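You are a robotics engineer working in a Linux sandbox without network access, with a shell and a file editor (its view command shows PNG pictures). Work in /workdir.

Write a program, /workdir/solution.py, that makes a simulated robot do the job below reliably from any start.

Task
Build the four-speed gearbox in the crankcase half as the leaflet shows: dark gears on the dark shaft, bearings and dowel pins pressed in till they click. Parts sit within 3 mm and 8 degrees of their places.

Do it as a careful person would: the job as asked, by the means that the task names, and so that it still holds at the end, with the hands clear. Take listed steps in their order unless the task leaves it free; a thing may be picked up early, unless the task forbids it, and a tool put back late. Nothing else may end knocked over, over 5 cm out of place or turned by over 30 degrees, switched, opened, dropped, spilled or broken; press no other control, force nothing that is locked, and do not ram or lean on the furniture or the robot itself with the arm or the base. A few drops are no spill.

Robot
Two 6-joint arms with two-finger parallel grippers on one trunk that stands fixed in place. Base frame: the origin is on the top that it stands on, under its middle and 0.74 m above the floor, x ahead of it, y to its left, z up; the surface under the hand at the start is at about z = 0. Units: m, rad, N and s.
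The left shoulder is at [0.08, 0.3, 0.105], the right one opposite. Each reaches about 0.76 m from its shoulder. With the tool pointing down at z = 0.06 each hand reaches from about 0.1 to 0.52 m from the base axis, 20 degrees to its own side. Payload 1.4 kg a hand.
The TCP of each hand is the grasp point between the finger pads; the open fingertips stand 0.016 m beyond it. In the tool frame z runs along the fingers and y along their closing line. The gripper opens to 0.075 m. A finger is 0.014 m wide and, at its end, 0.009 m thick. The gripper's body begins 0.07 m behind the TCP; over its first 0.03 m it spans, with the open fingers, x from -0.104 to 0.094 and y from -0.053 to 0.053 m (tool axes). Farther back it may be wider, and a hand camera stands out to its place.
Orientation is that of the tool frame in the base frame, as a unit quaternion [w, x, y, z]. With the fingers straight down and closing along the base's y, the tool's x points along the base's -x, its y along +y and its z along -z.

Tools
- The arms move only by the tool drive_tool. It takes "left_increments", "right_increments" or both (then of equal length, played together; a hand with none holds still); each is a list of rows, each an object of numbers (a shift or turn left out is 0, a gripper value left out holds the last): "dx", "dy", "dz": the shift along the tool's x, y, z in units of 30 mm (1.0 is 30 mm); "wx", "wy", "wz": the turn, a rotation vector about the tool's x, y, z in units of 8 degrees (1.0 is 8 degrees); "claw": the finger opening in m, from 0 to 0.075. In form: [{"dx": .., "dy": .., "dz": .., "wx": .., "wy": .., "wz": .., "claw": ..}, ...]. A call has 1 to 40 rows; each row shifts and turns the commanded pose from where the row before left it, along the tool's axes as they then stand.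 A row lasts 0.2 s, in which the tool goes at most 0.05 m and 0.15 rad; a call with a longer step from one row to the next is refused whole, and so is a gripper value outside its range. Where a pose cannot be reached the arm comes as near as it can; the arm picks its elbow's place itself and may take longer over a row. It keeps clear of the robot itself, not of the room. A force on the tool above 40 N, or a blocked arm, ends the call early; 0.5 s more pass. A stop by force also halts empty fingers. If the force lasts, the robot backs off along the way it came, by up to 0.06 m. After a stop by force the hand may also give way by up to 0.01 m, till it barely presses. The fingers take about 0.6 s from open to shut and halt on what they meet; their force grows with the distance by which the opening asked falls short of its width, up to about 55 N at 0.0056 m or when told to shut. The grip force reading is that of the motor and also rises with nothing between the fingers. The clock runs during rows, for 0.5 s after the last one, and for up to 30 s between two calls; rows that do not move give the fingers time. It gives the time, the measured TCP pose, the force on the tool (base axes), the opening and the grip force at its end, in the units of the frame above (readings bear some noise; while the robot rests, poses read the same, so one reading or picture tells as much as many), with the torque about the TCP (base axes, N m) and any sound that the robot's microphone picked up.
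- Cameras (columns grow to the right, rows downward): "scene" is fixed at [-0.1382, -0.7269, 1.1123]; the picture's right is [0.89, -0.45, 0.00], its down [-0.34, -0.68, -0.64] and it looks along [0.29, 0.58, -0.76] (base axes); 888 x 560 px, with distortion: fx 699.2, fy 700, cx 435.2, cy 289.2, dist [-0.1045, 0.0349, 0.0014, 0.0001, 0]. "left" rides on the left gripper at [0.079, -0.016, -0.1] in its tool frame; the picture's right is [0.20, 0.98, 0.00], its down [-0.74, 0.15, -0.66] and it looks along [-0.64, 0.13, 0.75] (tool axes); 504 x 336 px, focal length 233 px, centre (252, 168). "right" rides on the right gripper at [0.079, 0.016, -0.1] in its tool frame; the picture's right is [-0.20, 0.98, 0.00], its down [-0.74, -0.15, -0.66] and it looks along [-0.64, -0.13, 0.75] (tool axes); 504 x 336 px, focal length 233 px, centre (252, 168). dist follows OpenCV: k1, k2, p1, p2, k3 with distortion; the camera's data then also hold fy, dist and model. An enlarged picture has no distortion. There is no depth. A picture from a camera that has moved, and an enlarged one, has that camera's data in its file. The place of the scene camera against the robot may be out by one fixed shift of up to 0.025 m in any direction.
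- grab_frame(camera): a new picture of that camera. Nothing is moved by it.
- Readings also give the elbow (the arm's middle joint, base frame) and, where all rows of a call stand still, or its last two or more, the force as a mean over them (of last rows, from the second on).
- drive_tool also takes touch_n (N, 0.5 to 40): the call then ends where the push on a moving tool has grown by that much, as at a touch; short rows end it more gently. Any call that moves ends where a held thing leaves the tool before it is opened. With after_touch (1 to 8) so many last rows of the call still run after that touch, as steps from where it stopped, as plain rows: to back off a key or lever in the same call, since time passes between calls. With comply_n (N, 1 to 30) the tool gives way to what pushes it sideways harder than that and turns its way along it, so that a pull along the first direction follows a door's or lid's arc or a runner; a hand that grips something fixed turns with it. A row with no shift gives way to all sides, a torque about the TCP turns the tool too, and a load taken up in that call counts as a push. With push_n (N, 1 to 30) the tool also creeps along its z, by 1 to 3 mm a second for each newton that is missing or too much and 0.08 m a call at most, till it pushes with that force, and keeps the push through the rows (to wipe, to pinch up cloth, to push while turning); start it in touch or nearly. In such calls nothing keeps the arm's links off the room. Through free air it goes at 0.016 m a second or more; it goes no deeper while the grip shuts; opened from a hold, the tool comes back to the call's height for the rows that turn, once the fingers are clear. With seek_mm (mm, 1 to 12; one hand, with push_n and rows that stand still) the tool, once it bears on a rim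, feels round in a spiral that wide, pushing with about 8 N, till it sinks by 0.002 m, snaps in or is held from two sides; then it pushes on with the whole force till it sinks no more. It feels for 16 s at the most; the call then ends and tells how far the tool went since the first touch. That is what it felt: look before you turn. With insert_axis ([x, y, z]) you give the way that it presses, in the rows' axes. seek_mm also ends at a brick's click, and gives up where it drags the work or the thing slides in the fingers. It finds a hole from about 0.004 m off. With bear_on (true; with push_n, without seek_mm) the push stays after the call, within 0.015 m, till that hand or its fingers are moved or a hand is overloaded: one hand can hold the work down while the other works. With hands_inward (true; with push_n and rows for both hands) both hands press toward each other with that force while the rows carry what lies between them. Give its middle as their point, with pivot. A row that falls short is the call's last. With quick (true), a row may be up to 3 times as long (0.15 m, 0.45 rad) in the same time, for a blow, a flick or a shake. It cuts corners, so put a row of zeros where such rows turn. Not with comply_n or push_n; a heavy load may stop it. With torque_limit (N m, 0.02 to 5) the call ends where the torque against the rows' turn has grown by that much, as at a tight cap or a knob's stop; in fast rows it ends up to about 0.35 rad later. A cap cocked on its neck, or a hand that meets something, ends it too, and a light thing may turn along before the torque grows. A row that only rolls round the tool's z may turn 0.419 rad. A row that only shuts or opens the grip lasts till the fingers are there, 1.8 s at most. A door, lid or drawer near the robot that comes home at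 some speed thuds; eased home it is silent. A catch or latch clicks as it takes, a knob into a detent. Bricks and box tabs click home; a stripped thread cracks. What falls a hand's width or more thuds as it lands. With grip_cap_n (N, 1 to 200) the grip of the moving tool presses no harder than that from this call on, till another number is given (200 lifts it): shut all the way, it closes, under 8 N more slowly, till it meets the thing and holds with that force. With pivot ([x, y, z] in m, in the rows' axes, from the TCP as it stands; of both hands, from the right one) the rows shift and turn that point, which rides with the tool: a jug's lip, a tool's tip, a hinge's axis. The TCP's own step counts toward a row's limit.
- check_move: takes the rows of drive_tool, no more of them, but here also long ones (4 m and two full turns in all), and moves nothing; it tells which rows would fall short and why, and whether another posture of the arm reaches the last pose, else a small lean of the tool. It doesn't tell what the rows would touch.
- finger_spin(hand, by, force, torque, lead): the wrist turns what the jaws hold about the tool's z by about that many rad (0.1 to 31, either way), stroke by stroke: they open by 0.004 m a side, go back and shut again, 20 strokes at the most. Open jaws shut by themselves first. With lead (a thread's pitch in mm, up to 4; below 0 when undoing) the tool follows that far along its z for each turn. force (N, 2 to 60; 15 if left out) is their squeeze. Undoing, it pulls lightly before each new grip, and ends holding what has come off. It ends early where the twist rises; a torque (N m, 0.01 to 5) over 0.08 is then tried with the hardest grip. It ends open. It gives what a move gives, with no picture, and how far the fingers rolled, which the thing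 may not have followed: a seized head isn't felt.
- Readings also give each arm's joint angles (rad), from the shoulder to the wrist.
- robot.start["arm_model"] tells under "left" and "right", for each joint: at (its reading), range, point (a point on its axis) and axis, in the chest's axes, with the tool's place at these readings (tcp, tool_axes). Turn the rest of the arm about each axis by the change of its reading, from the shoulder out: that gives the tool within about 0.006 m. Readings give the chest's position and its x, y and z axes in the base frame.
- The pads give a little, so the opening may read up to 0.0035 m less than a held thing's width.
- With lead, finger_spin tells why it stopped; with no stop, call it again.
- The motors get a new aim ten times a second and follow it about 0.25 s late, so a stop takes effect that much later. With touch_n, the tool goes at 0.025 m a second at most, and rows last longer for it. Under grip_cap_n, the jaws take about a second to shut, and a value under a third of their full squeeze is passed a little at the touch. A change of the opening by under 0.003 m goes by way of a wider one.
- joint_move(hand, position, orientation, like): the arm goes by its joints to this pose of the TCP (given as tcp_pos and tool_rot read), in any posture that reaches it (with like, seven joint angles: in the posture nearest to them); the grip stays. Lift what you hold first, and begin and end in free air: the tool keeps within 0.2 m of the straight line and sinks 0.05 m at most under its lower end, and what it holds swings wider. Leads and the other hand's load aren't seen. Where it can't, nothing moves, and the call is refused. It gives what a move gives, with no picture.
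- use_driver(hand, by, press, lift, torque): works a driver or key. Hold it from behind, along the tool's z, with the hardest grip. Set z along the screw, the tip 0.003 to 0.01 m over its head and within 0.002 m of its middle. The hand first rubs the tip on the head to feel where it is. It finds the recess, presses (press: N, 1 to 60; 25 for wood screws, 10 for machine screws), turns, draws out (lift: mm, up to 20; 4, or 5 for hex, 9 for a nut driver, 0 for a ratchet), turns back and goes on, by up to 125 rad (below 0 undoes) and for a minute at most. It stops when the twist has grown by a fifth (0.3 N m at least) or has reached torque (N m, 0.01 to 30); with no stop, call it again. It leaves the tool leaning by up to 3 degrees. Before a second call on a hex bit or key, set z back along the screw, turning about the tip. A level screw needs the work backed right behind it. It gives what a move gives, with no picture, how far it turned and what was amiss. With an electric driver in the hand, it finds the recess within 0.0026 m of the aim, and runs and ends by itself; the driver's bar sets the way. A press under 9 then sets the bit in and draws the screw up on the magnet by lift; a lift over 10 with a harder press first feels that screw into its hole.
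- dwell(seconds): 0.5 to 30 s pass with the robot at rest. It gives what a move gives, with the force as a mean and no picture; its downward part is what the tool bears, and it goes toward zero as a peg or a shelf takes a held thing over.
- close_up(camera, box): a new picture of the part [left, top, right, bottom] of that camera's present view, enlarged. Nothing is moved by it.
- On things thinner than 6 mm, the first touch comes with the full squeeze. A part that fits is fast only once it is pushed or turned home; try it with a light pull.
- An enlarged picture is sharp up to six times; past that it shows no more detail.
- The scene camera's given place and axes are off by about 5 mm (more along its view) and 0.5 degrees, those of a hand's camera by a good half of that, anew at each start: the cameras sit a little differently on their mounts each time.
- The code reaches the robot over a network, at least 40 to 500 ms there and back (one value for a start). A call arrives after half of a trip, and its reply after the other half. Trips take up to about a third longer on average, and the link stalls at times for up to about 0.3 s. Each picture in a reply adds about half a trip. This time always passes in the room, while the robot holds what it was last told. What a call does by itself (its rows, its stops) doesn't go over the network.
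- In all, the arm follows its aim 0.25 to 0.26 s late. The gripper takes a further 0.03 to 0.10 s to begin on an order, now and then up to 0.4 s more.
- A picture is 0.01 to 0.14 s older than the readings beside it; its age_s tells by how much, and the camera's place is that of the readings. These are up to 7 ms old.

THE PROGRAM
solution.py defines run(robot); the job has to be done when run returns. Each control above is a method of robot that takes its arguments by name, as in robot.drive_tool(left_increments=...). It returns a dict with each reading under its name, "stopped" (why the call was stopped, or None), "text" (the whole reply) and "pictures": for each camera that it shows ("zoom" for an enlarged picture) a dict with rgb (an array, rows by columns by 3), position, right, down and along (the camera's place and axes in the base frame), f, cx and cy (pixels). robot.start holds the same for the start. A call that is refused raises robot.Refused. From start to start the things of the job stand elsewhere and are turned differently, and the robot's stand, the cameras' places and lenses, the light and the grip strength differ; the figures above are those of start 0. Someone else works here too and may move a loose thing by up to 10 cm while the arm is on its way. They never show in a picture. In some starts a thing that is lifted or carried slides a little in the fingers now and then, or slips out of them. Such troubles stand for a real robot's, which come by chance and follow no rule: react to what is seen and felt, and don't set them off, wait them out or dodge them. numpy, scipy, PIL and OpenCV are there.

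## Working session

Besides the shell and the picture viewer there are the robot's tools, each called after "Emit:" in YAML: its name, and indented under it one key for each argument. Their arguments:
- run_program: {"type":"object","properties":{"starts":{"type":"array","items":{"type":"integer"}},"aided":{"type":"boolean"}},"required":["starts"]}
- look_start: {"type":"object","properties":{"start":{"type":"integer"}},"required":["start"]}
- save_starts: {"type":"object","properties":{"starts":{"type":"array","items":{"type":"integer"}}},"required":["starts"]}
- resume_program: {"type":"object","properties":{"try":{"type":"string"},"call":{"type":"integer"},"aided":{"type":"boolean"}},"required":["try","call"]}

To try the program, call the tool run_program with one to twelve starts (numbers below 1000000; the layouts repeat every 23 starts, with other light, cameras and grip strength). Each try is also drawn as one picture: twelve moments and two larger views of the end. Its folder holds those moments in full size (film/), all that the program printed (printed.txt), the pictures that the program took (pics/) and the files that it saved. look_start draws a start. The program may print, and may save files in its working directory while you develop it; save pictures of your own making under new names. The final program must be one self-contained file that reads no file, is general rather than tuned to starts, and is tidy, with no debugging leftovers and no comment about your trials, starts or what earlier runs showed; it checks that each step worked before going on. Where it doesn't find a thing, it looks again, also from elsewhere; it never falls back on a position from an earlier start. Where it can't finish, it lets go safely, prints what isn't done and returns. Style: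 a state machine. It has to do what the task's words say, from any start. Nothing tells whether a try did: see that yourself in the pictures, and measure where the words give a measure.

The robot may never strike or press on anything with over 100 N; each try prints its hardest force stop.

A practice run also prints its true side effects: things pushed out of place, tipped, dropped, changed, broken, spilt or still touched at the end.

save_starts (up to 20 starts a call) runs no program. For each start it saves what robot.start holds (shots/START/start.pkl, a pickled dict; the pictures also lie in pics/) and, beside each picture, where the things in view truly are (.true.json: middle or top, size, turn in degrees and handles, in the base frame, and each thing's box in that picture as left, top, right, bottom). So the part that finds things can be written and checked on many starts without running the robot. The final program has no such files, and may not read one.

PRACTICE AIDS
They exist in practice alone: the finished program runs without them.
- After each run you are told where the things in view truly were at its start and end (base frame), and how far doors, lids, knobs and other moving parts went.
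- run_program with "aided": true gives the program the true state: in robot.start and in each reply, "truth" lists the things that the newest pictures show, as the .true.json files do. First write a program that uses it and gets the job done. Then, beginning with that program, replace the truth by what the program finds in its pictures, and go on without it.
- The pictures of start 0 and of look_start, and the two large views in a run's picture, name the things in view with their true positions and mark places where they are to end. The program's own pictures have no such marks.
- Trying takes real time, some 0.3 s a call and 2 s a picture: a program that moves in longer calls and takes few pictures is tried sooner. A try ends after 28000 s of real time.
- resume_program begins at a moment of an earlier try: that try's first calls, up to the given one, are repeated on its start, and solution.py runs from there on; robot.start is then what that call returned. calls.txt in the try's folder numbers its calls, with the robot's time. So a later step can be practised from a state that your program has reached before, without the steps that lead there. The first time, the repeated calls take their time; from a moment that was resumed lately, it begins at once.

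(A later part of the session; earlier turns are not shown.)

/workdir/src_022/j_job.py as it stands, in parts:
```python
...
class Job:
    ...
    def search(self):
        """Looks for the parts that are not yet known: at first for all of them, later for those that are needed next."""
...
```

```bash
cd /workdir; cat src/d_parts.py
```

```text
# ---------------------------------------------------------------- the kit (sizes in mm)

def gear(teeth):
    tip = 0.75 * teeth + 1.5
    collar = [(15.2, 10)] if tip > 19 else []
    return Turned([(8.8, 14.24), (9.56, 15), (11.74, 15), (12.45, 13.9), (12.45, 10), *collar, (tip, 10), (tip, 0),
                   (9.2, 0)], teeth)


def rod(radius, top, chamfer):
    return [(0, top), (radius - chamfer, top), (radius, top - chamfer)]


def pinion(radius, hub, teeth, spigot):
    tip = 0.75 * teeth + 1.5
    return [(radius, 24), (hub, 24), (hub, 19), (tip, 19), (tip, 9), (spigot, 9), (spigot, 1)]


# Ranges of log(red / green) and log(blue / green).
TINTS = {"grey": (-0.1, 0.17, -0.3, 0.12), "orange": (0.12, 1.2, -0.9, -0.05), "red": (0.4, 2.0, -0.6, 0.15),
         "yellow": (-0.12, 0.33, -2.5, -0.4), "blue": (-1.5, -0.05, 0.15, 1.5), "bronze": (0.1, 0.9, -1.5, -0.42)}


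@dataclass
class Kind:
    """A kind of part: the width and fingertip height of its grip, the circles (radius, height) that show its tint,
    and the tint of its flank. Its weight and how it lies when it has fallen over follow from its shape. A slight part
    is too small for its size in a picture to tell its distance."""
    shape: Turned
    width: float
    grip: float
    tint: str
    marks: list
    flank: str = "grey"

    def __post_init__(self):
        self.width, self.grip = self.width * MM, self.grip * MM
        self.marks = np.vstack([circle(radius, height, np.inf)[0][::2] for radius, height in self.marks]) * MM
        self.tall, self.slight = self.shape.height > 2 * self.shape.radius, self.shape.radius < 6 * MM
        radii, lows, highs = np.array(self.shape.drums).T
        volumes = np.pi * (radii ** 2 - self.shape.profile[0, 0] ** 2) * (highs - lows)
        self.weight = min(STEEL * volumes.sum(), 3.0)
        balance, angles = np.average((lows + highs) / 2, weights=volumes), np.arange(80, 100, 0.25) * DEG
        radii, heights = self.shape.profile.T
        levels = (np.outer(np.sin(angles), radii) + np.outer(np.cos(angles), balance - heights)).max(1)
        self.lying = pose(levels.min() * UP) @ about(1, angles[np.argmin(levels)]) @ pose(-balance * UP)


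def gear_kind(teeth, tint):
    return Kind(gear(teeth), 1.5 * teeth - 1, 2.5, tint, [(13.9, 10)] if teeth > 20 else [(12.45, 12)])


STEEL = 77e3
SHANK = [(5, 35), (5, 60), (5, 85)]
KINDS = {
    "bearing": Kind(ring(7.7, 16, 9, 0.8, marks=(10.0, 13.7)), 32, 4.3, "orange", [(11.85, 9)]),
    "main shaft": Kind(Turned(rod(8.5, 96, 1.4) + pinion(8.5, 10, 14, 7.4), 14), 17, 76, "grey", SHANK),
    "counter shaft": Kind(Turned(rod(8.5, 96, 1.4) + [(8.5, 9), (7.4, 9), (7.4, 1)]), 17, 76, "grey", SHANK),
    "kick shaft": Kind(Turned(rod(7, 109, 1.3) + pinion(7, 10.4, 22, 6), 22), 14, 85, "yellow", SHANK,
                       "yellow"),
    "white bright gear": gear_kind(40, "grey"),
    "red bright gear": gear_kind(34, "red"),
    "red dark gear": gear_kind(20, "red"),
    "yellow bright gear": gear_kind(30, "yellow"),
    "yellow dark gear": gear_kind(24, "yellow"),
    "blue bright gear": gear_kind(26, "blue"),
    "blue dark gear": gear_kind(28, "blue"),
    "spacer ring": Kind(ring(8.8, 13, 10, 0.8), 26, 2.5, "grey", [(10.9, 10)]),
    "bronze bush": Kind(ring(8.8, 12, 14, 0.8), 24, 3, "bronze", [(8.8, 11), (10.4, 14), (12, 8)], "bronze"),
    "shift drum": Kind(Turned(rod(6, 81, 1.1) + [(6, 69), (15, 69), (16, 68), (16, 9), (6, 9), (6, 1)]), 32, 52,
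                       "grey", [(11, 69), (10, 45)]),
    "dowel pin": Kind(Turned(rod(5, 22, 1.2) + [(5, 1.2)], spacing=1.0), 10, 13, "grey", [(2, 22)]),
}
HOLDER_FOOT, HOLDER_PITCH = 6 * MM, 55 * MM
IN_HOLDER = ("main shaft", "counter shaft")


def stands(frame):
    return lean(frame) < 45 * DEG


@dataclass(eq=False)
class Part:
    """A part where it was last seen, and how much speaks for it. A propped part rests on more than the bench."""
    name: str
    frame: np.ndarray
    evidence: float = 0.0
    brightness: float = 0.0
    propped: bool = False

    @property
    def kind(self):
        return KINDS[self.name]

    @property
    def shape(self):
        return self.kind.shape

    @property
    def standing(self):
        return stands(self.frame)

    @property
    def tidy(self):
        return self.standing and not self.propped

    @property
    def in_holder(self):
        return self.name in IN_HOLDER and self.tidy and self.frame[2, 3] > 0

    @property
    def place(self):
        return apply(self.frame, self.shape.middle) * [1, 1, 0]

    @property
    def seat(self):
        """The part's frame, whichever way the part is spun about its axis."""
        return squared(self.frame, LEFT if self.standing else np.cross(UP, self.frame[:3, 2]))

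    def resting(self, frame):
        """The pose nearest to a frame in which the part rests, at the height at which it stood."""
        if self.propped:
            return frame
        axis, grip = frame[:3, 2], self.kind.grip * UP
        rest = pose(self.frame[2, 3] * UP) if stands(frame) else about(2, heading(axis)) @ self.kind.lying
        return pose(rest[:3, 3] + (apply(frame, grip) - apply(rest, grip)) * [1, 1, 0],
                    swing(axis, rest[:3, 2]) @ frame[:3, :3])


class Card:
    """The leaflet's card. Its frame lies on the bench under the middle of its lower edge; it leans back along x."""
    WIDTH, DEPTH, LOW, HIGH = 420, 151, 14, 270
    middle = np.array([DEPTH, 0, LOW + HIGH]) / 2 * MM
    grain, teeth = 2 * MM, 0

    def __init__(self):
        left, right = ([(0, y, self.LOW), (self.DEPTH, y, self.HIGH)] for y in (self.WIDTH / 2, -self.WIDTH / 2))
        corners = np.array([*left, *right[::-1], left[0]])
        self.outline = polyline(corners * MM, 6 * MM)
        self.hides = Convex(np.vstack([corners, corners * [1, 1, 0]])).hides

    def edges(self, eye):
        return self.outline


class Case:
    """The crankcase half. Its frame lies on the bench under the counter shaft, with y toward the main shaft."""
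    FLOOR, SEAT, RIM, WALL = 26.0, 35.0, 51.0, 4.95
    CORNERS = [(-48.95, -75.85, 27), (54.4, -79.4, 27), (79.6, -1.95, 27), (69.2, 85.6, 27), (-49, 94.1, 27)]
    HOLES = {"main": (0, 40.5, SEAT, 16.35, 20.35), "counter": (0, 0, SEAT, 16.35, 20.35),
             "kick": (0, -47, SEAT, 6.25, 13), "drum": (48, 28.3, SEAT, 6.25, 13),
             "near pin": (-30, 90.3, RIM, 5.15, 9.5), "far pin": (50.1, -67.7, RIM, 5.15, 9.5)}
    BOARD = (14.3, 7, 81.3, 110, 19)
    middle = np.array([12, 7, 43]) * MM
    grain, teeth = 1.2 * MM, 0

    def __init__(self):
        outer, inner = rounded(self.CORNERS, 0), rounded(self.CORNERS, self.WALL)
        self.hull = Convex([(x, y, z) for x, y in outer for z in (0, self.RIM - 0.8)])
        x, y, half_x, half_y, top = self.BOARD
        self.board = Convex(list(product((x - half_x, x + half_x), (y - half_y, y + half_y), (-1, top - 1))))
        self.window = Convex([(x, y, z) for x, y in inner for z in (0, 100)])
        self.collars = [(ring(bore, radius, 3, 0.9, spacing=2.5), np.array([x, y, top - 3]) * MM)
                        for x, y, top, bore, radius in self.HOLES.values()]
        self.bosses = [(post(radius, self.SEAT - 2.2), np.array([x, y, 0]) * MM)
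                       for x, y, top, _, radius in self.HOLES.values() if top == self.SEAT]
        loops = [np.c_[line, np.full(len(line), self.RIM)] * MM for line in (outer, inner)]
        points, tangents = joined([polyline(np.vstack([loop, loop[:1]]), 3 * MM) for loop in loops])
        keep = np.all([np.hypot(*(points - foot)[:, :2].T) > collar.radius for collar, foot in self.collars], 0)
        self.rim = points[keep], tangents[keep]
        self.outline = rounded(self.CORNERS, self.WALL / 2)[np.arange(35) % 7 % 3 == 0]

    def edges(self, eye):
        curves = [self.rim]
        for collar, foot in self.collars:
            points, tangents = collar.edges(eye - foot)
            keep = points[:, 2] > 1.5 * MM
            points = points + foot
            if foot[2] < self.SEAT * MM:
                keep &= self.through_window(points, eye, 0.0)
            else:
                in_wall = (self.hull.distance(points * [1, 1, 0.5]) < 0) & (self.window.distance(points) > 0)
                keep &= ~in_wall | (np.hypot(*(points - foot)[:, :2].T) < 7 * MM)
            curves.append((points[keep], tangents[keep]))
        return joined(curves)

    def through_window(self, points, eye, margin):
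        share = (self.RIM * MM - points[:, 2:]) / np.maximum(eye[2] - points[:, 2:], 1e-6)
        return self.window.distance(points + np.maximum(share, 0) * (eye - points)) < -margin

    def hides(self, points, eye, margin):
        open_to_view = self.through_window(points, eye, margin) & (points[:, 2] > (self.FLOOR - 5) * MM)
        for boss, foot in self.bosses:
            open_to_view &= ~boss.hides(points - foot, eye - foot, margin)
        return self.hull.hides(points, eye, margin) & ~open_to_view | self.board.hides(points, eye, margin)

    def spot(self, hole, height):
        return pose(np.array([*self.HOLES[hole][:2], height]) * MM)


CASE, CARD = Case(), Card()


@dataclass
class Step:
    """One part of the leaflet: the heights of its foot when home and where it first meets its hole or shaft."""
    kind: str
    hole: str
    home: float
    entry: float
    pressed: bool = False

    @property
    def threaded(self):
        return self.entry > Case.RIM

    @property
    def spot(self):
        return CASE.spot(self.hole, self.home)

    @property
    def depth(self):
        return (self.entry - self.home) * MM

    @property
    def leeway(self):
        """How far above its home the part may be let go."""
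        return min(self.depth - 7 * MM, 0.03) if self.threaded else {"bearing": 8.5, "dowel pin": 3}.get(self.kind, 2) * MM


def leaflet_steps():
    floor, top = Case.FLOOR, Case.FLOOR + 96
    steps = [Step("bearing", hole, floor, Case.SEAT, pressed=True) for hole in ("main", "counter")]
    steps += [Step(hole + " shaft", hole, floor, Case.SEAT) for hole in ("main", "counter")]
    steps += [Step("white bright gear", "counter", floor + 9, top), Step("kick shaft", "kick", floor, Case.SEAT)]
    for colour, height in (("red", 24), ("yellow", 39), ("blue", 54)):
        steps += [Step(colour + " dark gear", "main", floor + height, top),
                  Step(colour + " bright gear", "counter", floor + height, top)]
    for kind, height in (("spacer ring", 69), ("bronze bush", 79)):
        steps += [Step(kind, hole, floor + height, top) for hole in ("main", "counter")]
    steps.append(Step("shift drum", "drum", floor, Case.SEAT))
    return steps + [Step("dowel pin", hole, Case.RIM - 10, Case.RIM, pressed=True) for hole in ("near pin", "far pin")]
```

```bash
cd /workdir; cat src/h_search.py
```

```text
# ---------------------------------------------------------------- finding parts

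GRID = 4 * MM
LEAST_EVIDENCE = {name: 12 if name == "dowel pin" else 35 for name in KINDS}
STANDING_SPREAD = [3 * MM, 3 * MM, 4 * MM, 0.6 * DEG, 0.6 * DEG, 1]
LYING_SPREAD = [4 * MM, 6 * MM, 8 * MM, 8 * DEG, 1 * DEG, 1]
FREE_SPREAD = [8 * MM, 8 * MM, 8 * MM, 15 * DEG, 15 * DEG, 1]


def tint_marks(view, kind, frame):
    """The points of a part at which the view should show a tint, in the part's frame, and that tint."""
    eye = apply(inverse(frame), view.eye)
    if not stands(frame) and (kind.tall or unit(eye)[2] < 0.3):
        return np.outer([0.2, 0.4, 0.6, 0.8], kind.shape.height * UP), TINTS[kind.flank]
    hidden = kind.shape.hides(kind.marks, eye, -0.3 * MM)
    return kind.marks if kind.tall or hidden.all() else kind.marks[~hidden], TINTS[kind.tint]


def tint_scores(view, kind, stance, places):
    """For parts in a stance at these places: is the kind's tint at its marks, and not beside its outline?"""
    shape, axis, feet = kind.shape, stance[:3, 2], places + stance[:3, 3]
    aside = unit(np.cross(feet - view.eye, axis))[:, None]
    away = np.cross(axis, aside)
    drums = shape.drums[:3] if kind.tall else shape.drums[-1:]
    beside = [(side * (radius + 5 * MM), 0, height) for radius, low, high in drums
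              for height in np.arange(high - 2 * MM, low, -25 * MM) for side in (-1, 1)]
    if stands(stance):
        beside += [(0, drums[0][0] + 6 * MM, shape.height), (0, -shape.radius - 6 * MM, 0)]
    else:
        beside += [(0, 0, shape.height + 9 * MM), (0, 0, -9 * MM)]
    beside = np.array(beside)
    outside = feet[:, None] + beside[:, :1] * aside + beside[:, 1:2] * away + beside[:, 2:] * axis
    marks, tint = tint_marks(view, kind, pose(places.mean(0)) @ stance)
    return view.tinted(places[:, None] + apply(stance, marks), tint).mean(1) * (1 - view.tinted(outside, tint).mean(1))


def outline_evidence(part, fit):
    """The length of outline that a fit explains. For a fallen part it counts only if edges of all directions agree."""
    length = max(fit.quality - 0.45, 0) * fit.count * part.shape.spacing / MM
    return length if part.tidy else length * np.interp(fit.weakest, [0.2, 0.5], [0, 0.8 if part.propped else 0.9])


def weigh(view, part, fit):
    """The evidence that a fit gives for a part: outline explained, as far as the tint agrees."""
    whole = len(part.shape.edges(apply(inverse(fit.frame), view.eye))[0])
    marks, tint = tint_marks(view, part.kind, fit.frame)
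    marks = apply(fit.frame, marks)
    marks = marks[view.sees(marks)]
    if fit.count < 0.55 * whole or not len(marks):
        return 0.0
    return outline_evidence(part, fit) * np.interp(view.tinted(marks[None], tint).mean(), [0.15, 0.25, 0.6], [0, 0.6, 1])


def convincing(part):
    return part.evidence > 2.5 * LEAST_EVIDENCE[part.name]


def slewed(part, angles):
    """The part's frame, turned on the bench about its middle."""
    return list(pose(part.place) @ about(2, np.array(angles)) @ pose(-part.place) @ part.frame)


def examine(view, part):
    """The part as the view shows it near where it is supposed to rest."""
    shape, frame = part.shape, part.frame
    if part.propped:
        fit = locate(view, shape, frame, FREE_SPREAD, 8 * MM, starts=variants(view, shape, frame, 8 * DEG, 0.04))
    elif part.standing:
        fit = locate(view, shape, frame, STANDING_SPREAD, 8 * MM, 2, level=True)
    else:
        fit = locate(view, shape, frame, LYING_SPREAD, 12 * MM, 3, True, slewed(part, np.arange(-8, 9, 2) * DEG))
    origin = fit.frame[:3, 3] if part.propped else view.on_plane(view.project(fit.frame[:3, 3]), frame[2, 3])
    brightness = np.median(sample(view.rgb, view.project(apply(fit.frame, part.kind.marks))[None]))
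    return replace(part, frame=part.resting(pose(origin, fit.frame[:3, :3])), evidence=weigh(view, part, fit),
                   brightness=float(brightness))


def grounded(view, part):
    """The part as it would rest on the bare bench, in the same line of sight."""
    rest = Part(part.name, np.eye(4)).resting(part.frame)
    middle = apply(rest, part.shape.middle)
    seen = view.on_plane(view.project(apply(part.frame, part.shape.middle)), middle[2])
    return Part(part.name, pose(seen - middle) @ rest)


def rivals(view, part, names):
    """What else a part might be: one on the bare bench, one that lies the other way round, or a ring or gear of much
    the same size."""
    others = [grounded(view, part)] if part.propped else []
    if part.kind.tall and not part.standing:
        ends_swapped = pose(part.shape.middle) @ about(0, np.pi) @ pose(-part.shape.middle)
        others.append(replace(part, frame=part.frame @ ends_swapped if part.propped else slewed(part, [np.pi])[0]))
    return others + [replace(part, name=name) for name in names if name != part.name and part.standing
                     and not (part.kind.tall or KINDS[name].tall) and abs(KINDS[name].shape.radius - part.shape.radius) < 5 * MM]


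def in_view(view, parts, count):
    """The likeliest of these parts that are not hidden."""
    return [part for part in distinct(parts, 0.3) if view.sees(apply(part.frame, [0.8 * part.shape.height * UP]))[0]][:count]


def tint_suspects(view, region, name, stances):
    """Where in a region (a grid of places on the bench) the tints suggest a part in one of these stances."""
    kind, shown = KINDS[name], view.contains(view.project(region + 0.02 * UP), -10)
    if not shown.any():
        return []
    scores = np.zeros((len(stances), *shown.shape), np.float32)
    for layer, stance in zip(scores, stances):
        layer[shown] = np.concatenate([tint_scores(view, kind, stance, places)
                                       for places in np.array_split(region[shown], min(4, shown.sum()))])
        layer[:] = 0.5 * layer + 0.5 * cv2.blur(layer, (3, 3))
    best = scores.max(0)
    peaks = np.argwhere((best >= cv2.dilate(best, np.ones((7, 7)))) & (best > 0.2))
    return in_view(view, [Part(name, pose(region[i, j]) @ stances[scores[:, i, j].argmax()], best[i, j]) for i, j in peaks], 7)


def outline_suspects(view, name, anchors, radius):
    """Where within a radius of these frames the edges suggest a part, the likeliest first."""
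    kind = KINDS[name]
    hits = [hit for anchor in anchors if view.contains(view.project(apply(anchor, kind.shape.middle)), -30)
            for hit in slide(view, kind.shape, anchor, radius, 2, level=True, whole=True)]
    hits.sort(key=lambda hit: -hit[0])
    return [Part(name, frame, score * (0.3 + tint_scores(view, kind, frame, np.zeros((1, 3)))[0])) for score, frame in hits[:150]]


def suspects(view, region, name, stances):
    anchors = [pose(place) @ stance for place in region[11::22, 11::22].reshape(-1, 3) for stance in stances]
    return distinct(tint_suspects(view, region, name, stances) + in_view(view, outline_suspects(view, name, anchors, 0.05), 3), 0.1)


def propped_suspects(view, region, name, bench):
    """Where the edges suggest a part that has come to rest in any pose on or against something."""
    shape, places = KINDS[name].shape, region[4::8, 4::8].reshape(-1, 3)
    central = np.linalg.norm(places - places.mean(0), axis=1) < 0.135
    places = places[central & (bench.room(places) < max(shape.radius, shape.height / 2))]
    places[:, 2] = bench.support(places, 5 * MM)
    step = 9 * DEG if shape.height > 0.05 else 22 * DEG
    turns = [about(2, yaw) @ about(1, tip) @ pose(-shape.middle) for tip in np.array([4, 25, 48, 70, 90]) * DEG
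             for yaw in np.arange(0, 2 * np.pi, step / np.sin(tip))]
    turns = [raised(turn, -np.min(part_balls(shape, turn) @ [0, 0, 1, -1])) for turn in turns]
    parts = outline_suspects(view, name, [pose(place) @ turn for place in places[places[:, 2] < 0.13] for turn in turns], 0.02)
    parts = [replace(part, propped=True) for part in parts if bench.bears(part)]
    fits = [refine(view, shape, part.frame, FREE_SPREAD, 5 * MM * view.scale(part.frame[:3, 3])) for part in parts]
    return in_view(view, [replace(part, frame=fit.frame, evidence=fit.weakest * fit.quality * np.sqrt(fit.count))
                          for part, fit in zip(parts, fits)], 6)


def detect(look, view, region, bench, names, known, lost, hunted):
    """The parts of these kinds that a view shows in a region, the doubtful ones checked by a closer look. A find may turn
    out to be of another known kind. The lost kinds may have fallen over, and the hunted ones onto something."""
    parts = [part for name in names for part in suspects(view, region, name, [pose(HOLDER_FOOT * UP * (name in IN_HOLDER))])]
    for name in lost.intersection(names):
        parts += suspects(view, region, name, about(2, np.arange(0, 360, 12) * DEG) @ KINDS[name].lying)
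        parts += suspects(view, region, name, [np.eye(4)]) if name in IN_HOLDER else []
    parts = [examine(view, part) for part in parts if part.name not in lost or bench.bears(part)]
    finds = confirmed(look, view, [replace(part, propped=part.name in lost and bench.props(part)) for part in parts], known)
    fresh = [find for find in finds if all(np.linalg.norm(find.place - part.place) > 0.015 for part in bench.loose)]
    for name in hunted.intersection(names).difference(find.name for find in fresh if convincing(find)):
        parts = [examine(view, part) for part in propped_suspects(view, region, name, bench)]
        finds += [find for find in confirmed(look, view, parts, []) if bench.bears(find)]
    return distinct(finds)


def confirmed(look, view, parts, known):
    """Those of these parts or of their rivals that hold up, where need be in an enlarged picture."""
    finds = []
    for part in distinct([part for part in parts if part.evidence > 0.4 * LEAST_EVIDENCE[part.name]])[:12]:
        sure = convincing(part) and part.tidy
        closer = view if sure else look(box(part.frame, part.shape.radius + 0.012, part.shape.height))
        finds += [examine(closer, other) for other in (part, *rivals(view, part, known))]
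    return distinct([find for find in finds if find.evidence > LEAST_EVIDENCE[find.name] * (1 if find.tidy else 1.3)])


def distinct(parts, share=1.0):
    """Of parts that claim the same place, the one with the most evidence; share scales the room that each takes."""
    parts = sorted(parts, key=lambda part: -part.evidence)
    places, radii, kept = np.array([part.place for part in parts]), np.array([part.shape.radius for part in parts]), []
    for index in range(len(parts)):
        if np.all(np.linalg.norm(places[kept] - places[index], axis=1) > share * (radii[kept] + radii[index])):
            kept.append(index)
    return [parts[index] for index in kept]


def paired(shafts):
    """The two shafts that stand side by side in their holder, the darker one as the main shaft."""
    pairs = [(a, b) for a in shafts for b in shafts
             if a.brightness < b.brightness and abs(np.linalg.norm(a.place - b.place) - HOLDER_PITCH) < 7 * MM]
    pair = max(pairs, key=lambda pair: pair[0].evidence * pair[1].evidence, default=())
    return [Part(name, shaft.frame, shaft.evidence, shaft.brightness) for name, shaft in zip(IN_HOLDER, pair)]


def grid(low, high):
    """Places on the bench between two corners."""
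    return np.stack(np.meshgrid(np.arange(low[0], high[0], GRID), np.arange(low[1], high[1], GRID), [0.0]), -1)[:, :, 0]


def box(frame, radius, height):
    return apply(frame, [(x, y, z) for x in (-radius, radius) for y in (-radius, radius) for z in (0, height)])


def beam(start, end, radius):
    return post(radius, np.linalg.norm(end - start) / MM), pose(start, swing(UP, unit(end - start)))


class Lookout:
    """The scene camera. The bench frame is its frame, levelled by the case."""
    CASE_SPREAD = [0.02, 0.02, 0.02, 1 * DEG, 1 * DEG, 0.1]
    CARD_SPREAD = [0.02, 0.02, 3 * MM, 0.6 * DEG, 1 * DEG, 2 * DEG]
    SPAN = 0.165

    def __init__(self, robot, bench):
        self.robot, self.bench = robot, bench
        self.whole = View(robot.start["pictures"]["scene"])

    def look(self, points=None):
        view = take_picture(self.robot, "scene", self.whole, points)
        view.pose = self.whole.pose
        view.blockers = [beam(np.zeros(3), UP, 30)]
        for arm in self.bench.arms:
            frames = links(arm.side, arm.joints)
            chain = [shoulder(arm.side) * [1, 1, 0]] + [frame[:3, 3] for frame in frames]
            view.blockers += [beam(start, end, 48) for start, end in zip(chain, chain[1:])]
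        return view

    def find_case(self):
        """Finds the case and levels the camera by it; tells whether it was seen."""
        view = self.look()
        anchors = [pose([x, y, 0]) @ about(2, yaw * DEG) for x in (0.28, 0.44) for y in np.arange(-0.56, 0.5, 0.16)
                   for yaw in range(-24, 25, 6)]
        anchors = [frame for frame in anchors if view.contains(view.project(frame[:3, 3]))]
        hits = sorted((hit for frame in anchors for hit in slide(view, CASE, frame, 0.09, 2, level=True)),
                      key=lambda hit: -hit[0])
        fits = [refine(view, CASE, frame, self.CASE_SPREAD, 2) for _, frame in hits[:10]]
        if not fits:
            return False
        frame = max(fits, key=lambda fit: (fit.quality - 0.45) * fit.count).frame
        fit = refine(self.look(box(frame @ pose(CASE.middle), 0.1, 0)), CASE, frame, self.CASE_SPREAD, 6)
        if fit.quality < 0.55 or fit.count < 300:
            return False
        self.bench.case = upright(raised(fit.frame, -fit.frame[2, 3]))
        self.whole.pose = self.bench.case @ inverse(fit.frame) @ self.whole.pose
        return True

    def find_card(self):
        """Finds the leaflet's card behind the case; tells whether it was seen."""
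        view = self.look()
        starts = [pose(self.bench.case[:3, 3] + [x, y, 0]) for x in (0.15, 0.185, 0.22) for y in np.linspace(-0.06, 0.06, 5)]
        hits = sorted((hit for frame in starts for hit in slide(view, CARD, frame, 0.025, 3, level=True)),
                      key=lambda hit: -hit[0])
        fits = [refine(view, CARD, frame, self.CARD_SPREAD, reach) for _, frame in hits[:10] for reach in (4, 8)]
        fit = max(fits, key=lambda fit: fit.quality, default=Fit(starts[0]))
        self.bench.card = upright(raised(fit.frame, -fit.frame[2, 3]))
        return fit.quality > 0.6

    def tiles(self):
        """The middles of enlarged views that cover the bench round the case."""
        middles = [np.array([x, self.bench.case[1, 3] + y, 0]) for x in (0.21, 0.51) for y in (-0.32, 0, 0.32)]
        return [middle for middle in middles if self.whole.contains(self.whole.project(box(pose(middle), 0.1, 0))).any()]
```

```bash
cd /workdir; cat dev/hooks.py | head -150
```

```text
# ======== development hooks
import os, time, pickle, traceback, json
np.set_printoptions(precision=1, suppress=True, linewidth=200)
_log = open("log.txt", "w")
_now = {"t": 0.0, "pic": 0, "truth": None, "depth": 0, "job": None, "call": 0, "seen": {}}
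os.makedirs("ov", exist_ok=True)
def L(*a):
    print(f"{_now['call']:4d} {_now['t']:6.1f}", *a, file=_log, flush=True)
def mm(v): return np.round(np.asarray(v) * 1000, 1)
def dg(v): return np.round(np.degrees(v), 1)
TRUE={'shaft bearing':'bearing','dark main shaft':'main shaft','bright counter shaft':'counter shaft','kick starter shaft':'kick shaft','white-ringed bright gear':'white bright gear',
'red-ringed bright gear':'red bright gear','red-ringed dark gear':'red dark gear','yellow-ringed bright gear':'yellow bright gear','yellow-ringed dark gear':'yellow dark gear',
'blue-ringed bright gear':'blue bright gear','blue-ringed dark gear':'blue dark gear'}
class Spy:
    def __init__(s, r):
        s.r = r; s.start = r.start; s.Refused = r.Refused; s.cmd = {h: s.P(r.start, h) for h in ("left", "right")}; s.rec = []
    def P(s, rep, h):
        w, x, y, z = rep[h + "_tool_rot"]; return pose(rep[h + "_tcp_pos"], Rotation.from_quat([x, y, z, w]).as_matrix())
    def __getattr__(s, name):
        def call(**k):
            try: rep = getattr(s.r, name)(**k)
            except s.r.Refused as e:
                L("REFUSED", name, e); raise
            _now["call"] += 1
            if "time_s" in rep: _now["t"] = rep["time_s"]
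            if rep.get("truth"):
                _now["truth"] = rep["truth"]
                for n_ in {TRUE.get(t["name"], t["name"]) for t in rep["truth"]}: _now["seen"][n_] = [t for t in rep["truth"] if TRUE.get(t["name"], t["name"]) == n_]
            _now["text"] = rep.get("text")
            if name == "joint_move": x = k["orientation"]; s.cmd[k["hand"]] = pose(k["position"], Rotation.from_quat(x[1:] + x[:1]).as_matrix())
            if name not in ("grab_frame", "close_up", "check_move", "joint_move"):
                h = "left" if "left_increments" in k or k.get("hand") == "left" else "right"
                for r_ in k.get(h + "_increments", []): s.cmd[h] = nudged(s.cmd[h], (np.array([r_.get(a, 0) for a in ("dx", "dy", "dz", "wx", "wy", "wz")]) * np.repeat([.03, 8 * DEG], 3)).round(4))
                s.rec.append((_now["call"], h, s.cmd[h], s.P(rep, h), rep[h + "_wrist_force"], rep[h + "_wrist_torque"], rep["stopped"]))
                opts = {a: b for a, b in k.items() if "increments" not in a}
                extra = {a: b for a, b in rep.items() if not a.startswith(("left", "right", "chest")) and a not in ("text", "pictures", "time_s", "truth", "stopped", "stops so far")}
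                if VERBOSE or rep["stopped"] or opts or extra:
                    L("    .", name[:5], h[0], len(k.get(h + "_increments", [])), opts or "", "p", mm(rep[h + "_tcp_pos"]), "F", np.array(rep[h + "_wrist_force"]), "w", mm(rep[h + "_gripper_width"]), rep[h + "_grasp_force"], rep["stopped"] or "", extra or "")
                if opts or rep["stopped"]: L("    TEXT", [l for l in rep["text"].split("\n") if not l.startswith(("left", "right", "chest", "time_s", "truth"))])
            return rep
        return call
def _name(shape):
    return next((n for n, k in KINDS.items() if k.shape is shape), type(shape).__name__)
def overlay(view, shape, frame, label):
    im = np.clip(view.rgb[..., ::-1], 0, 255).astype(np.uint8).copy()
    for u in view.project(apply(frame, visible_edges(view, shape, frame)[0])):
        if abs(u).max() < 5000: cv2.circle(im, (int(u[0] * 8), int(u[1] * 8)), 6, (255, 0, 255), -1, cv2.LINE_AA, 3)
    cv2.putText(im, label, (3, 28), 0, .45, (0, 255, 255), 1)
    cv2.imwrite(f"ov/{_now['call']:04d}_{_now['pic'] % 10}.jpg", im); _now["pic"] += 1
def _wrapfit(fn, which):
    def w(view, shape, frame, *a, **k):
        _now["depth"] += 1
        try: fit = fn(view, shape, frame, *a, **k)
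        finally: _now["depth"] -= 1
        if _now["depth"] == 0:
            v = view[0] if isinstance(view, list) else view
            t = twist_between(frame, fit.frame)
            L("  fit", _name(shape), f"q{fit.quality:.2f} n{fit.count}", "d", mm((fit.frame - frame)[:3, 3]), dg(t[3:]), "at", mm(fit.frame[:3, 3]), "z", dg(fit.frame[:2, 2]))
            overlay(v, shape, fit.frame, f"{_name(shape)} {fit.quality:.2f}")
        return fit
    return w
locate = _wrapfit(locate, 0); refine = _wrapfit(refine, 1)
def _quiet(fn):
    def w(*a, **k):
        _now["depth"] += 1
        try: return fn(*a, **k)
        finally: _now["depth"] -= 1
    return w
_detect = _quiet(detect); Lookout.find_case = _quiet(Lookout.find_case); Lookout.find_card = _quiet(Lookout.find_card)
def detect(look, view, region, bench, names, known, lost, hunted):
    c = _now["call"]; t = time.time(); r = _detect(look, view, region, bench, names, known, lost, hunted)
    L("  detect", c, len(names), f"{time.time() - t:.0f}s", "; ".join(f"{q.name}{'' if q.standing else ' LYING'}{' PROPPED' * q.propped} {mm(q.place[:2]).round()} {q.evidence:.0f}" for q in r))
    P = lambda parts: [(q.name, q.frame, q.evidence, q.brightness, q.propped) for q in parts]
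    pickle.dump((view.pose, region[0, 0], region[-1, -1], names, lost, P(bench.loose), P(bench.built), _now["truth"], _now["job"].hand and _now["job"].hand.tool), open(f"ov/{c:04d}_detect.pkl", "wb"))
    return r
_examine = examine
def examine(view, part):
    top = _now["depth"] == 0; r = _quiet(_examine)(view, part)
    if top: L("  rival", r.name, round(r.evidence), "own", round(_now["job"].plan.part.evidence))
    return r
_reaches = Arm.reaches
def reaches(self, frame):
    r = _reaches(self, frame)
    if not r: L("  REACH", _now["text"])
    return r
Arm.reaches = reaches
_centre = Arm.centre
def centre(self, point, target, height, tolerance, **k):
    c = _now["call"]; r = _centre(self, point, target, height, tolerance, **k); ch, w = self.fine_change(point, target)
    L("  centre", r, _now["call"] - c, mm((w * np.sign(ch))[[3, 4]]), "h", mm(apply(self.tool, point)[2] - target[2] - height)); _now["target"] = target; return r
Arm.centre = centre
_lower = Arm.lower
def lower(self, point, height, **k):
    _lower(self, point, height, **k); L("  lower", mm(apply(self.tool, point) - _now["target"]), "aim", mm(height - _now["target"][2]), "F", self.force)
Arm.lower = lower
_nudge = Arm.nudge
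def nudge(self, change, rows=1, free=True):
    q = self.joints; _nudge(self, change, rows, free)
    if free and VERBOSE: L("    nudge", mm(change[[1, 3, 4]]), "got", mm(self.joints - q), "sag", mm(self.sag), "band", mm(self.band))
Arm.nudge = nudge
_bear = Arm.bear
def bear(self, n): _bear(self, n); L("  bear", n, self.force, mm(self.tool[:3, 3]), self.clicked)
Arm.bear = bear
_line = Arm.line
def line(self, goal, *a, **k):
    _line(self, goal, *a, **k)
    if not k.get("free", True): L("  contact line miss", mm(apply(self.tool, TIP * UP) - apply(goal, TIP * UP)), "F", self.force)
Arm.line = line
_follow = Arm.follow
def follow(self, path, opening=None, rest=1, **k):
    n = 19 - len(_now["job"].steps)
    if rest == 2 and self.part is not None:
        if len(path) > 12: L("  route", len(path), np.round(apply(self.calibration.tool(path), self.carried[:3, 3])[::max(1, len(path) // 12), 2] * 1000).astype(int))
        if DROP.get(n, 0) >= 0.3:
            _follow(self, path[:int(DROP.pop(n) * len(path))]); L("  TEST DROP", mm(apply(self.tool, self.carried[:3, 3]))); self.grip(self.opening + 0.012); self.grip(0)
    _follow(self, path, opening, rest, **k)
Arm.follow = follow
def truth_near(name, place):
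    T = [t for t in _now["truth"] or [] if TRUE.get(t["name"], t["name"]) == name]
    if T:
        t = min(T, key=lambda t: np.linalg.norm(np.array(t["centre"][:2]) - place[:2]))
        return f"truth {mm(t['centre'])} tilt {t['tilt']} z {mm(t['foot_top_z'])}"
    return ""
def _wrapstate(name):
    fn = getattr(Job, name)
    def w(self):
        _now["job"] = self; n = 19 - len(self.steps)
        if name == "choose" and self.tries == 0: save_state(self)
        L(name.upper(), (self.step.kind, self.step.hole) if self.steps and name == "choose" else "")
        try:
            r = fn(self)
            if name == "grasp" and DROP.get(n, 1) < 0.3:
                h = self.hand; h.line(raised(h.tool, DROP.pop(n))); L("  TEST DROP"); h.grip(h.opening + 0.012); h.grip(0)
        except Exception as e:
            L("  EXC", repr(e), [f"{f.name}:{f.lineno}" for f in traceback.extract_tb(e.__traceback__)][1:]); raise
        p, h = self.plan, self.hand
        if name == "search" and self.lost and self.steps: L("  lost", self.step.kind, [f"{mm(t['centre'])} tilt {t['tilt']}" for t in _now["seen"].get(self.step.kind, [])])
        if name in ("survey", "search"):
            L("  case", mm(self.bench.case[:3, 3]) if self.bench.case is not None else None, "card", mm(self.bench.card[:3, 3]) if self.bench.card is not None else None, "missing", self.missing())
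            L("  ", "; ".join(f"{q.name}{'' if q.standing else ' LYING'}{' PROPPED' * q.propped} {mm(q.place[:2]).round()} {q.evidence:.0f}" for q in self.bench.loose))
        if name == "choose" and self.steps and p is not None and r is not State.SEARCH:
            L("  plan", p.hand.name, f"relay {mm(p.stop.place)} {p.stop.standing}" if p.stop else "", f"cost {p.cost:.1f} tilt {dg(np.arctan2(-p.hold[0, 2], -p.hold[2, 2]))} spin {dg(heading(p.spin[:2, 0]))} from {mm(p.part.place[:2])} {'' if p.part.standing else 'LYING'}")
        if name in ("grasp", "carry") and h.part is not None: L("  hold", mm(h.hold[:3, 3]), dg(h.hold[:2, 2]), "w", mm(h.opening), f"short {mm(self.short)} spin {dg(heading(self.goal[:2, 0]))}" if self.goal is not None else "")
        if name in ("enter", "insert"): L("  height", mm(self.height()))
        if name in ("approach", "check"): L("  ", truth_near(p.part.name, p.part.place))
        if name == "inspect" and self.askew: L("  askew", self.askew[1].name, mm(self.askew[0]))
        if STOP_AFTER and name == "check" and 19 - len(self.steps) >= STOP_AFTER: return State.RETIRE
        return r
```

```bash
cd /workdir; grep -n "" runs/022_start68/log.txt | tail -150 | cut -c1-190 | head -75
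```

```text
769: 694 1533.8 CARRY 
770: 696 1535.5   fit Case q0.83 n304 d [-1.4  0.5 -0.8] [-0.1  0.2  0.2] at [364.  117.2  -0.8] z [0.2 0.1]
771: 697 1535.5   fit dowel pin q0.81 n56 d [-1.8 -2.3  2.2] [-0.3  0.1 -0.3] at [414.2  47.7  77.7] z [-0.3 -0.1]
772: 698 1538.8   hold [ 5.7 -0.4 29.5] [-19.6  -1.1] w 8.5 short 3.8 spin 60.4
773: 698 1538.8 ALIGN 
774: 698 1538.8   centre True 0 [-1.4  0.3] h -0.4
775: 699 1538.8   fit Case q0.82 n270 d [0.1 0.3 0.8] [ 0.  -0.2  0.1] at [365.5 117.    0.8] z [-0.2 -0. ]
776: 700 1538.8   fit dowel pin q0.63 n56 d [-1.8 -2.4  2. ] [-0.7  1.2 15.6] at [414.4  47.8  57.7] z [-0.1  1.3]
777: 705 1546.4   centre True 5 [-0.6  0.2] h -1.3
778: 705 1546.4 ENTER 
779: 706 1548.4   lower [-0.6 -1.2 -4.5] aim -7.0 F [-1.4 -1.5  1.8]
780: 706 1548.4   height 5.5
781: 706 1548.4 INSERT 
782: 707 1549.6   contact line miss [-0.3  0.7  5. ] F [2.5 2.3 2.5]
783: 708 1551.3   lower [-0.2  0.5  6.5] aim 5.5 F [ 1.1  1.1 -0.3]
784: 708 1551.3   height 16.5
785: 708 1551.3 ALIGN 
786: 709 1552.5   centre True 1 [ 0.4 -1.1] h -0.2
787: 710 1552.5   fit Case q0.83 n274 d [ 0.4 -0.5 -0.4] [ 0.   0.1 -0.1] at [365.8 116.2  -0.4] z [ 0.1 -0. ]
788: 711 1552.5   fit dowel pin q0.71 n58 d [-1.9 -2.2  2. ] [-0.8  1.  -8.8] at [413.8  47.4  58.7] z [-1.1  0.1]
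789: 712 1555.3   centre True 1 [ 0.5 -0.5] h 0.3
790: 712 1555.3 ENTER 
791: 713 1557.5   lower [ 0.5 -0.4 -3.9] aim -7.0 F [-1.4 -0.8  1.6]
792: 713 1557.5   height 6.1
793: 713 1557.5 INSERT 
794: 714 1558.7   contact line miss [-0.   2.1  4.4] F [-2.8 -2.5  1.2]
795: 715 1560.5   lower [2.4 2.9 2.4] aim 5.5 F [ 0.5  1.1 -0.7]
796: 715 1560.5   height 12.4
797: 715 1560.5 ALIGN 
798: 718 1564.0   centre True 3 [ 0.8 -1. ] h 0.1
799: 719 1564.0   fit Case q0.83 n291 d [ 0.9 -0.7 -0. ] [ 0.  -0.  -0.1] at [366.4 116.   -0. ] z [-0. -0.]
800: 720 1564.0   fit dowel pin q0.77 n57 d [-2.1 -2.6  2.2] [-0.2  0.7 -9.1] at [416.7  47.1  58.8] z [-1.2 -0.1]
801: 727 1574.0   centre False 7 [-0.8 -0.5] h 0.2
802: 727 1574.0 ENTER 
803: 728 1576.2   lower [-1.2 -0.5 -3.9] aim -7.0 F [-1.7 -1.3  1.6]
804: 728 1576.2   height 6.1
805: 728 1576.2 INSERT 
806: 729 1577.4   contact line miss [ 0.5 -1.6  4. ] F [ 0.3 -0.4  4. ]
807: 730 1579.1   lower [0.1 0.2 6. ] aim 5.5 F [1.8 0.8 0. ]
808: 731 1580.8   height 32.7
809: 731 1580.8 CARRY 
810: 733 1582.6   fit Case q0.82 n306 d [-2.5  1.1 -0.4] [-0.1  0.2  0.3] at [363.  117.8  -0.4] z [0.2 0.1]
811: 734 1582.6   fit dowel pin q0.80 n55 d [-1.8 -2.2  2. ] [-0.2  0.3 -0.3] at [415.   47.3  75.3] z [-0.   0.3]
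812: 735 1585.8   hold [ 5.6 -0.4 29.5] [-19.6  -1.1] w 8.5 short 3.8 spin 60.4
813: 735 1585.8 ALIGN 
814: 736 1587.0   centre True 1 [ 0.4 -0.4] h -0.3
815: 737 1587.0   fit Case q0.82 n270 d [0.4 0.1 0.6] [ 0.1 -0.1 -0. ] at [365.8 116.8   0.6] z [-0.1 -0.1]
816: 738 1587.0   fit dowel pin q0.72 n56 d [-1.8 -2.2  1.9] [-0.6  1.3 12.4] at [414.2  49.2  57.5] z [0.2 0.9]
817: 738 1587.0   centre True 0 [-0.  -0.2] h -0.8
818: 738 1587.0 ENTER 
819: 739 1590.5   lower [ 1.  -1.1 -2.6] aim -7.0 F [-0.2 -0.4  0.5]
820: 739 1590.5   height 7.4
821: 739 1590.5 INSERT 
822: 740 1592.0   contact line miss [0.2 1.1 5.4] F [1.9 2.4 2.6]
823: 741 1593.7   lower [ 1.5 -0.2  2.1] aim 5.5 F [ 1.2  0.  -1.4]
824: 741 1593.7   height 12.1
825: 741 1593.7 ALIGN 
826: 742 1594.9   centre True 1 [-0.   0.5] h -1.0
827: 743 1594.9   fit Case q0.80 n261 d [ 1.6 -0.9  0.3] [-0.  -0.1 -0.2] at [367.  115.8   0.3] z [-0.1  0. ]
828: 744 1594.9   fit dowel pin q0.67 n57 d [-2.2 -2.8  2.3] [-0.2  0.8 -4.8] at [411.3  46.   57.5] z [ 0.1 -0. ]
829: 745 1597.7   centre True 1 [-0.1  0.5] h -1.4
830: 745 1597.7 ENTER 
831: 746 1599.7   lower [-1.3  0.4 -4.5] aim -7.0 F [-3.  -2.4  0.2]
832: 746 1599.7   height 5.5
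833: 746 1599.7 INSERT 
834: 747 1600.9   contact line miss [-2.6 -1.   3.7] F [ 1.  -0.1  6.6]
835: 748 1602.6   lower [-1.2  1.9  5.4] aim 5.5 F [ 0.   0.4 -0.8]
836: 748 1602.6   height 15.4
837: 748 1602.6 ALIGN 
838: 749 1603.8   centre True 1 [-0.7 -0.1] h 0.1
839: 750 1603.8   fit Case q0.82 n294 d [-0.2 -0.  -0.7] [-0.1 -0.1  0. ] at [365.3 116.7  -0.7] z [-0.1  0.1]
840: 751 1603.8   fit dowel pin q0.78 n57 d [-1.9 -2.3  1.9] [-0.6  1.3 -5.8] at [417.2  47.7  59.1] z [-1.3  0.6]
841: 751 1603.8   centre True 0 [-0.2 -0.6] h 0.7
842: 751 1603.8 ENTER 
843: 752 1607.5   lower [-0.   0.2 -2.2] aim -7.0 F [-0.9 -0.7  0.5]
```

```bash
cd /workdir; python3 - <<'E'
import re,glob
# all sight_held pin fits with lean change >8 deg
for f in sorted(glob.glob('runs/0[12][0-9]_start*/log.txt')):
    L=open(f).read().split('\n'); st=''
    for i,l in enumerate(L):
        m=re.match(r'\s*\d+\s+[\d.]+ ([A-Z_]+) ',l)
        if m: st=m.group(1)
        m=re.search(r'fit dowel pin q([\d.]+) n(\d+) d \[(.*?)\] \[(.*?)\]',l)
        if m and st in('GRASP','CARRY','ALIGN','SET_DOWN'):
            a=[float(x) for x in m.group(4).split()]
            if (a[0]**2+a[1]**2)**.5>7 and f>'runs/017': print(f[5:-8],st,l[:130])
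E
```

```text
022_start48 CARRY  688 1445.3   fit dowel pin q0.57 n71 d [ 2.   5.4 -2.7] [ 6.   4.6 -4.6] at [ 435.1 -365.6   71.8] z [7.1 2.1]
022_start48 CARRY  691 1449.2   fit dowel pin q0.32 n48 d [-6.1 -8.8  3.4] [ 1.6 11.6 -3.4] at [ 427.5 -377.2   76.9] z [ 5.6 10.1]
```

```bash
cd /workdir; grep -n "" runs/022_start61/log.txt | cut -c1-260 | sed -n 14,75p; cat dev/st.py
```

```text
14:  19  139.4   detect 19 5 76s bearing [ 598. -671.] 108
15:  21  139.4   detect 20 5 98s spacer ring [ 461. -107.] 69; dowel pin [ 529. -209.] 41
16:  24  139.4   detect 22 5 90s red dark gear [335.  -2.] 162; spacer ring [503. 123.] 93; spacer ring [484.  16.] 87
17:  27  244.6   detect 27 5 70s 
18:  29  244.6   detect 28 5 74s spacer ring [ 225. -229.] 64
19:  31  244.6   detect 30 5 40s red dark gear [335.  -2.] 160; spacer ring [268.  30.] 97; spacer ring [ 211. -102.] 91
20:  32  244.6   detect 32 5 56s 
21:  34  244.6   detect 33 5 72s spacer ring [ 461. -107.] 73; dowel pin [ 529. -209.] 40
22:  37  244.6   detect 35 5 66s red dark gear [335.  -2.] 162; spacer ring [484.  16.] 89; spacer ring [ 461. -107.] 70
23:  41  345.3   fit Fingers q0.74 n284 d [ 1.8 -0.9 -3.2] [-0.1 -0.1  0. ] at [ 1.8 -0.9 -3.2] z [-0.1  0.1]
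24:  42  345.3   fit Case q0.40 n937 d [-13.5   6.3  -9.5] [-0.3  1.6 -1.2] at [ 372.9 -290.4   -9.5] z [1.6 0.3]
25:  42  345.3   fit Case q0.68 n925 d [-15.5   7.4   4.4] [ 1.6 -2.9 -0.2] at [ 370.9 -289.2    4.4] z [-2.9 -1.7]
26:  43  345.3   fit Case q0.64 n925 d [ 0.2 -0.  -0. ] [ 0.3 -0.1  0.2] at [ 386.6 -296.7   -0. ] z [-0.1 -0.3]
27:  43  345.3   fit Case q0.64 n925 d [ 0.2 -0.  -0. ] [ 0.3 -0.1  0.2] at [ 386.6 -296.7   -0. ] z [-0.1 -0.3]
28:  46  353.9   detect 45 5 71s bearing [ 373. -500.] 113; spacer ring [ 294. -578.] 105; kick shaft [ 181. -449.] 103; dowel pin [ 284. -434.] 31
29:  50  373.3   detect 48 2 14s bearing [ 366. -501.] 192; bronze bush [ 310. -698.] 106; spacer ring [ 287. -578.] 99; bronze bush [ 238. -646.] 90
30:  54  381.3   detect 52 1 9s spacer ring [ 233. -313.] 101; spacer ring [ 225. -222.] 68; red dark gear [210. -95.] 60
31:  54  381.3   lost bearing []
32:  54  381.3   case [ 386.4 -296.7    0. ] card [ 551.  -280.6    0. ] missing []
33:  54  381.3    bearing [ 366. -501.] 192; bearing [ 598. -671.] 108; main shaft [ 478. -454.] 123; counter shaft [ 476. -509.] 124; kick shaft [ 181. -449.] 103; white bright gear [ 458. -105.] 192; red bright gear [ 209. -100.] 267; red dark gear [335.  -2
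34:  54  381.3 CHOOSE ('bearing', 'main')
35:  54  381.3   plan right  cost 8.4 tilt 10.0 spin -84.0 from [ 365.7 -501.1] 
36:  54  381.3 APPROACH 
37:  57  393.1   fit bearing q0.65 n252 d [0.5 1.8 1.5] [ -0.4  -0.1 -14.2] at [ 366.2 -499.3    1.5] z [-0.   0.4]
38:  57  393.1   rival yellow dark gear 0 own 102
39:  57  393.1   rival spacer ring 0 own 102
40:  57  393.1   rival bronze bush 0 own 102
41:  57  393.1   rival red dark gear 0 own 102
42:  58  393.1    
43:  58  393.1 GRASP 
44:  59  396.0   centre True 0 [-0.8  1.2] h 0.6
45:  61  397.4   fit bearing q0.66 n241 d [-1.3 -1.2  0.3] [-0.3 -0.1  0.4] at [ 364.3 -501.3    0.3] z [-0.   0.3]
46:  64  401.3   centre True 3 [-0.9 -0.3] h -0.3
47:  67  404.8   fit bearing q0.67 n208 d [-0.9  0.4  0.3] [-0.3  0.3 -0.2] at [ 362.4 -500.2   20.9] z [0.7 0.2]
48:  67  404.8   hold [ 1.3  0.1 21.2] [-9.5 -0.4] w 30.4 
49:  67  404.8 CARRY 
50:  67  404.8   route 16 [29 44 44 49 52 70 80 80 80 80 80 80 80 80 67 57]
51:  69  410.3   fit Case q0.77 n602 d [-1.8 -3.1 -1.6] [0.3 0.2 0.1] at [ 384.6 -299.8   -1.6] z [ 0.2 -0.3]
52:  70  410.3   fit bearing q0.71 n208 d [0. 0. 0.] [-0.  -0.1 -0.8] at [ 388.8 -252.3   57.7] z [-0.6  0.2]
53:  71  413.3   hold [ 1.3  0.1 21.2] [-9.4 -0.5] w 30.3 short 7.6 spin -71.4
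54:  71  413.3 ALIGN 
55:  71  413.3   centre True 0 [0.  0.4] h 0.5
56:  72  413.3   fit Case q0.75 n588 d [-0.1 -1.3 -0.4] [ 0.2 -0.  -0.2] at [ 386.3 -298.    -0.4] z [-0.  -0.2]
57:  73  415.2   centre True 1 [0.  0.3] h 0.6
58:  73  415.2 ENTER 
59:  74  417.4   lower [-0.3  0.1 -3.3] aim -7.0 F [-0.9 -0.6  2.8]
60:  74  417.4   height 5.7
61:  74  417.4 INSERT 
62:  74  417.4   height 5.7
63:  74  417.4 RELEASE 
64:  77  421.1 PRESS 
65:  79  425.7   fit Case q0.76 n585 d [ 0.3 -0.5  1. ] [ 0.1 -0.3 -0.2] at [ 386.7 -297.2    1. ] z [-0.3 -0.1]
66:  80  427.9   contact line miss [0.2 0.2 1.3] F [-0.9  0.8  1.7]
67:  81  429.1   centre True 1 [-0.1  1. ] h 1.5
68:  82  431.0   lower [0.1 1.1 1.3] aim 0.0 F [-1.3 -0.6  0.4]
69:  83  432.5     . drive r 4  p [ 360.9 -257.9   53.4] F [-0.2  0.2  9.3] w 12.2 0.1  {'heard': 'snap'}
70:  83  432.5   bear 10 [-0.2  0.2  9.3] [ 384.8 -255.3   50.2] True
71:  87  438.1 CHECK 
72:  88  438.1   fit Case q0.75 n787 d [-0.9  1.1 -0.3] [ 0.  -0.2  0.4] at [ 385.6 -295.6   -0.3] z [-0.2 -0.1]
73:  89  438.1   fit bearing q0.65 n10 d [-0.8  0.5 -0.6] [-0.5 -0.8 -0. ] at [ 385.2 -255.6   25.4] z [-0.8  0.5]
74:  89  438.1    
75:  89  438.1 CHOOSE ('bearing', 'counter')
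from common import *
def load_state(run,n,start=None):
    st=int(run.split('start')[1])%23 if start is None else start
    class R: start=pickle.load(open(f'/workdir/shots/{st if st<12 else 0}/start.pkl','rb'))
    job=Job(R());d=pickle.load(open(f'/workdir/runs/{run}/state{n:02d}.pkl','rb'))
    for a,s in zip(job.hands,d['arms']):
        c=a.calibration;c.values,c.covariance,c.learnt_at,a.mount=s['values'],s['covariance'],s['learnt_at'],s['mount']
    b=job.bench;b.case,b.card,b.holder=d['case'],d['card'],d['holder'];b.loose=[Part(*p) for p in d['loose']];b.built=[Part(*p) for p in d['built']]
    job.steps=job.steps[n:];job.lookout.whole.pose=d['scene'];return job

def pic_of(run,call):
    calls=[l.split() for l in open(f'/workdir/runs/{run}/calls.txt') if l.strip()]
    shots=[int(c[0]) for c in calls if c[-1] in('close_up','grab_frame')]
    files=sorted((f[:-4] for f in glob.glob(f'/workdir/runs/{run}/pics/*.png') if not f.split('/')[-1].startswith('000')),key=lambda f:int(f.split('/')[-1].split('_')[0]))
    return files[shots.index(call)]
def hand_view(job,run,call,arm,opening=None):
    """the view of that call, in the bench frame by the state's calibration"""
    v=loadv(pic_of(run,call));a=next(x for x in job.hands if x.name==arm);job.hand=a
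    d=pickle.load(open(f'/workdir/runs/{run}/state00.pkl','rb'))['arms'][job.hands.index(a)]
    a.joints=solve(a.side,v.pose@inverse(d['stated']));v.pose=a.tool@a.mount
    if opening is not None: a.opening=opening;v.blockers=[(Fingers(opening),a.tool)]
    return v
def arm_at(run,call):
    return [r[1] for r in pickle.load(open(f'/workdir/runs/{run}/rec.pkl','rb')) if r[0]<=call][-1]
def state_after(run,call):
    ns=[(int(f[-6:-4]),pickle.load(open(f,'rb'))['call']) for f in sorted(glob.glob(f'/workdir/runs/{run}/state*.pkl'))]
    return next((n for n,c in ns if c>=call),ns[-1][0])
```

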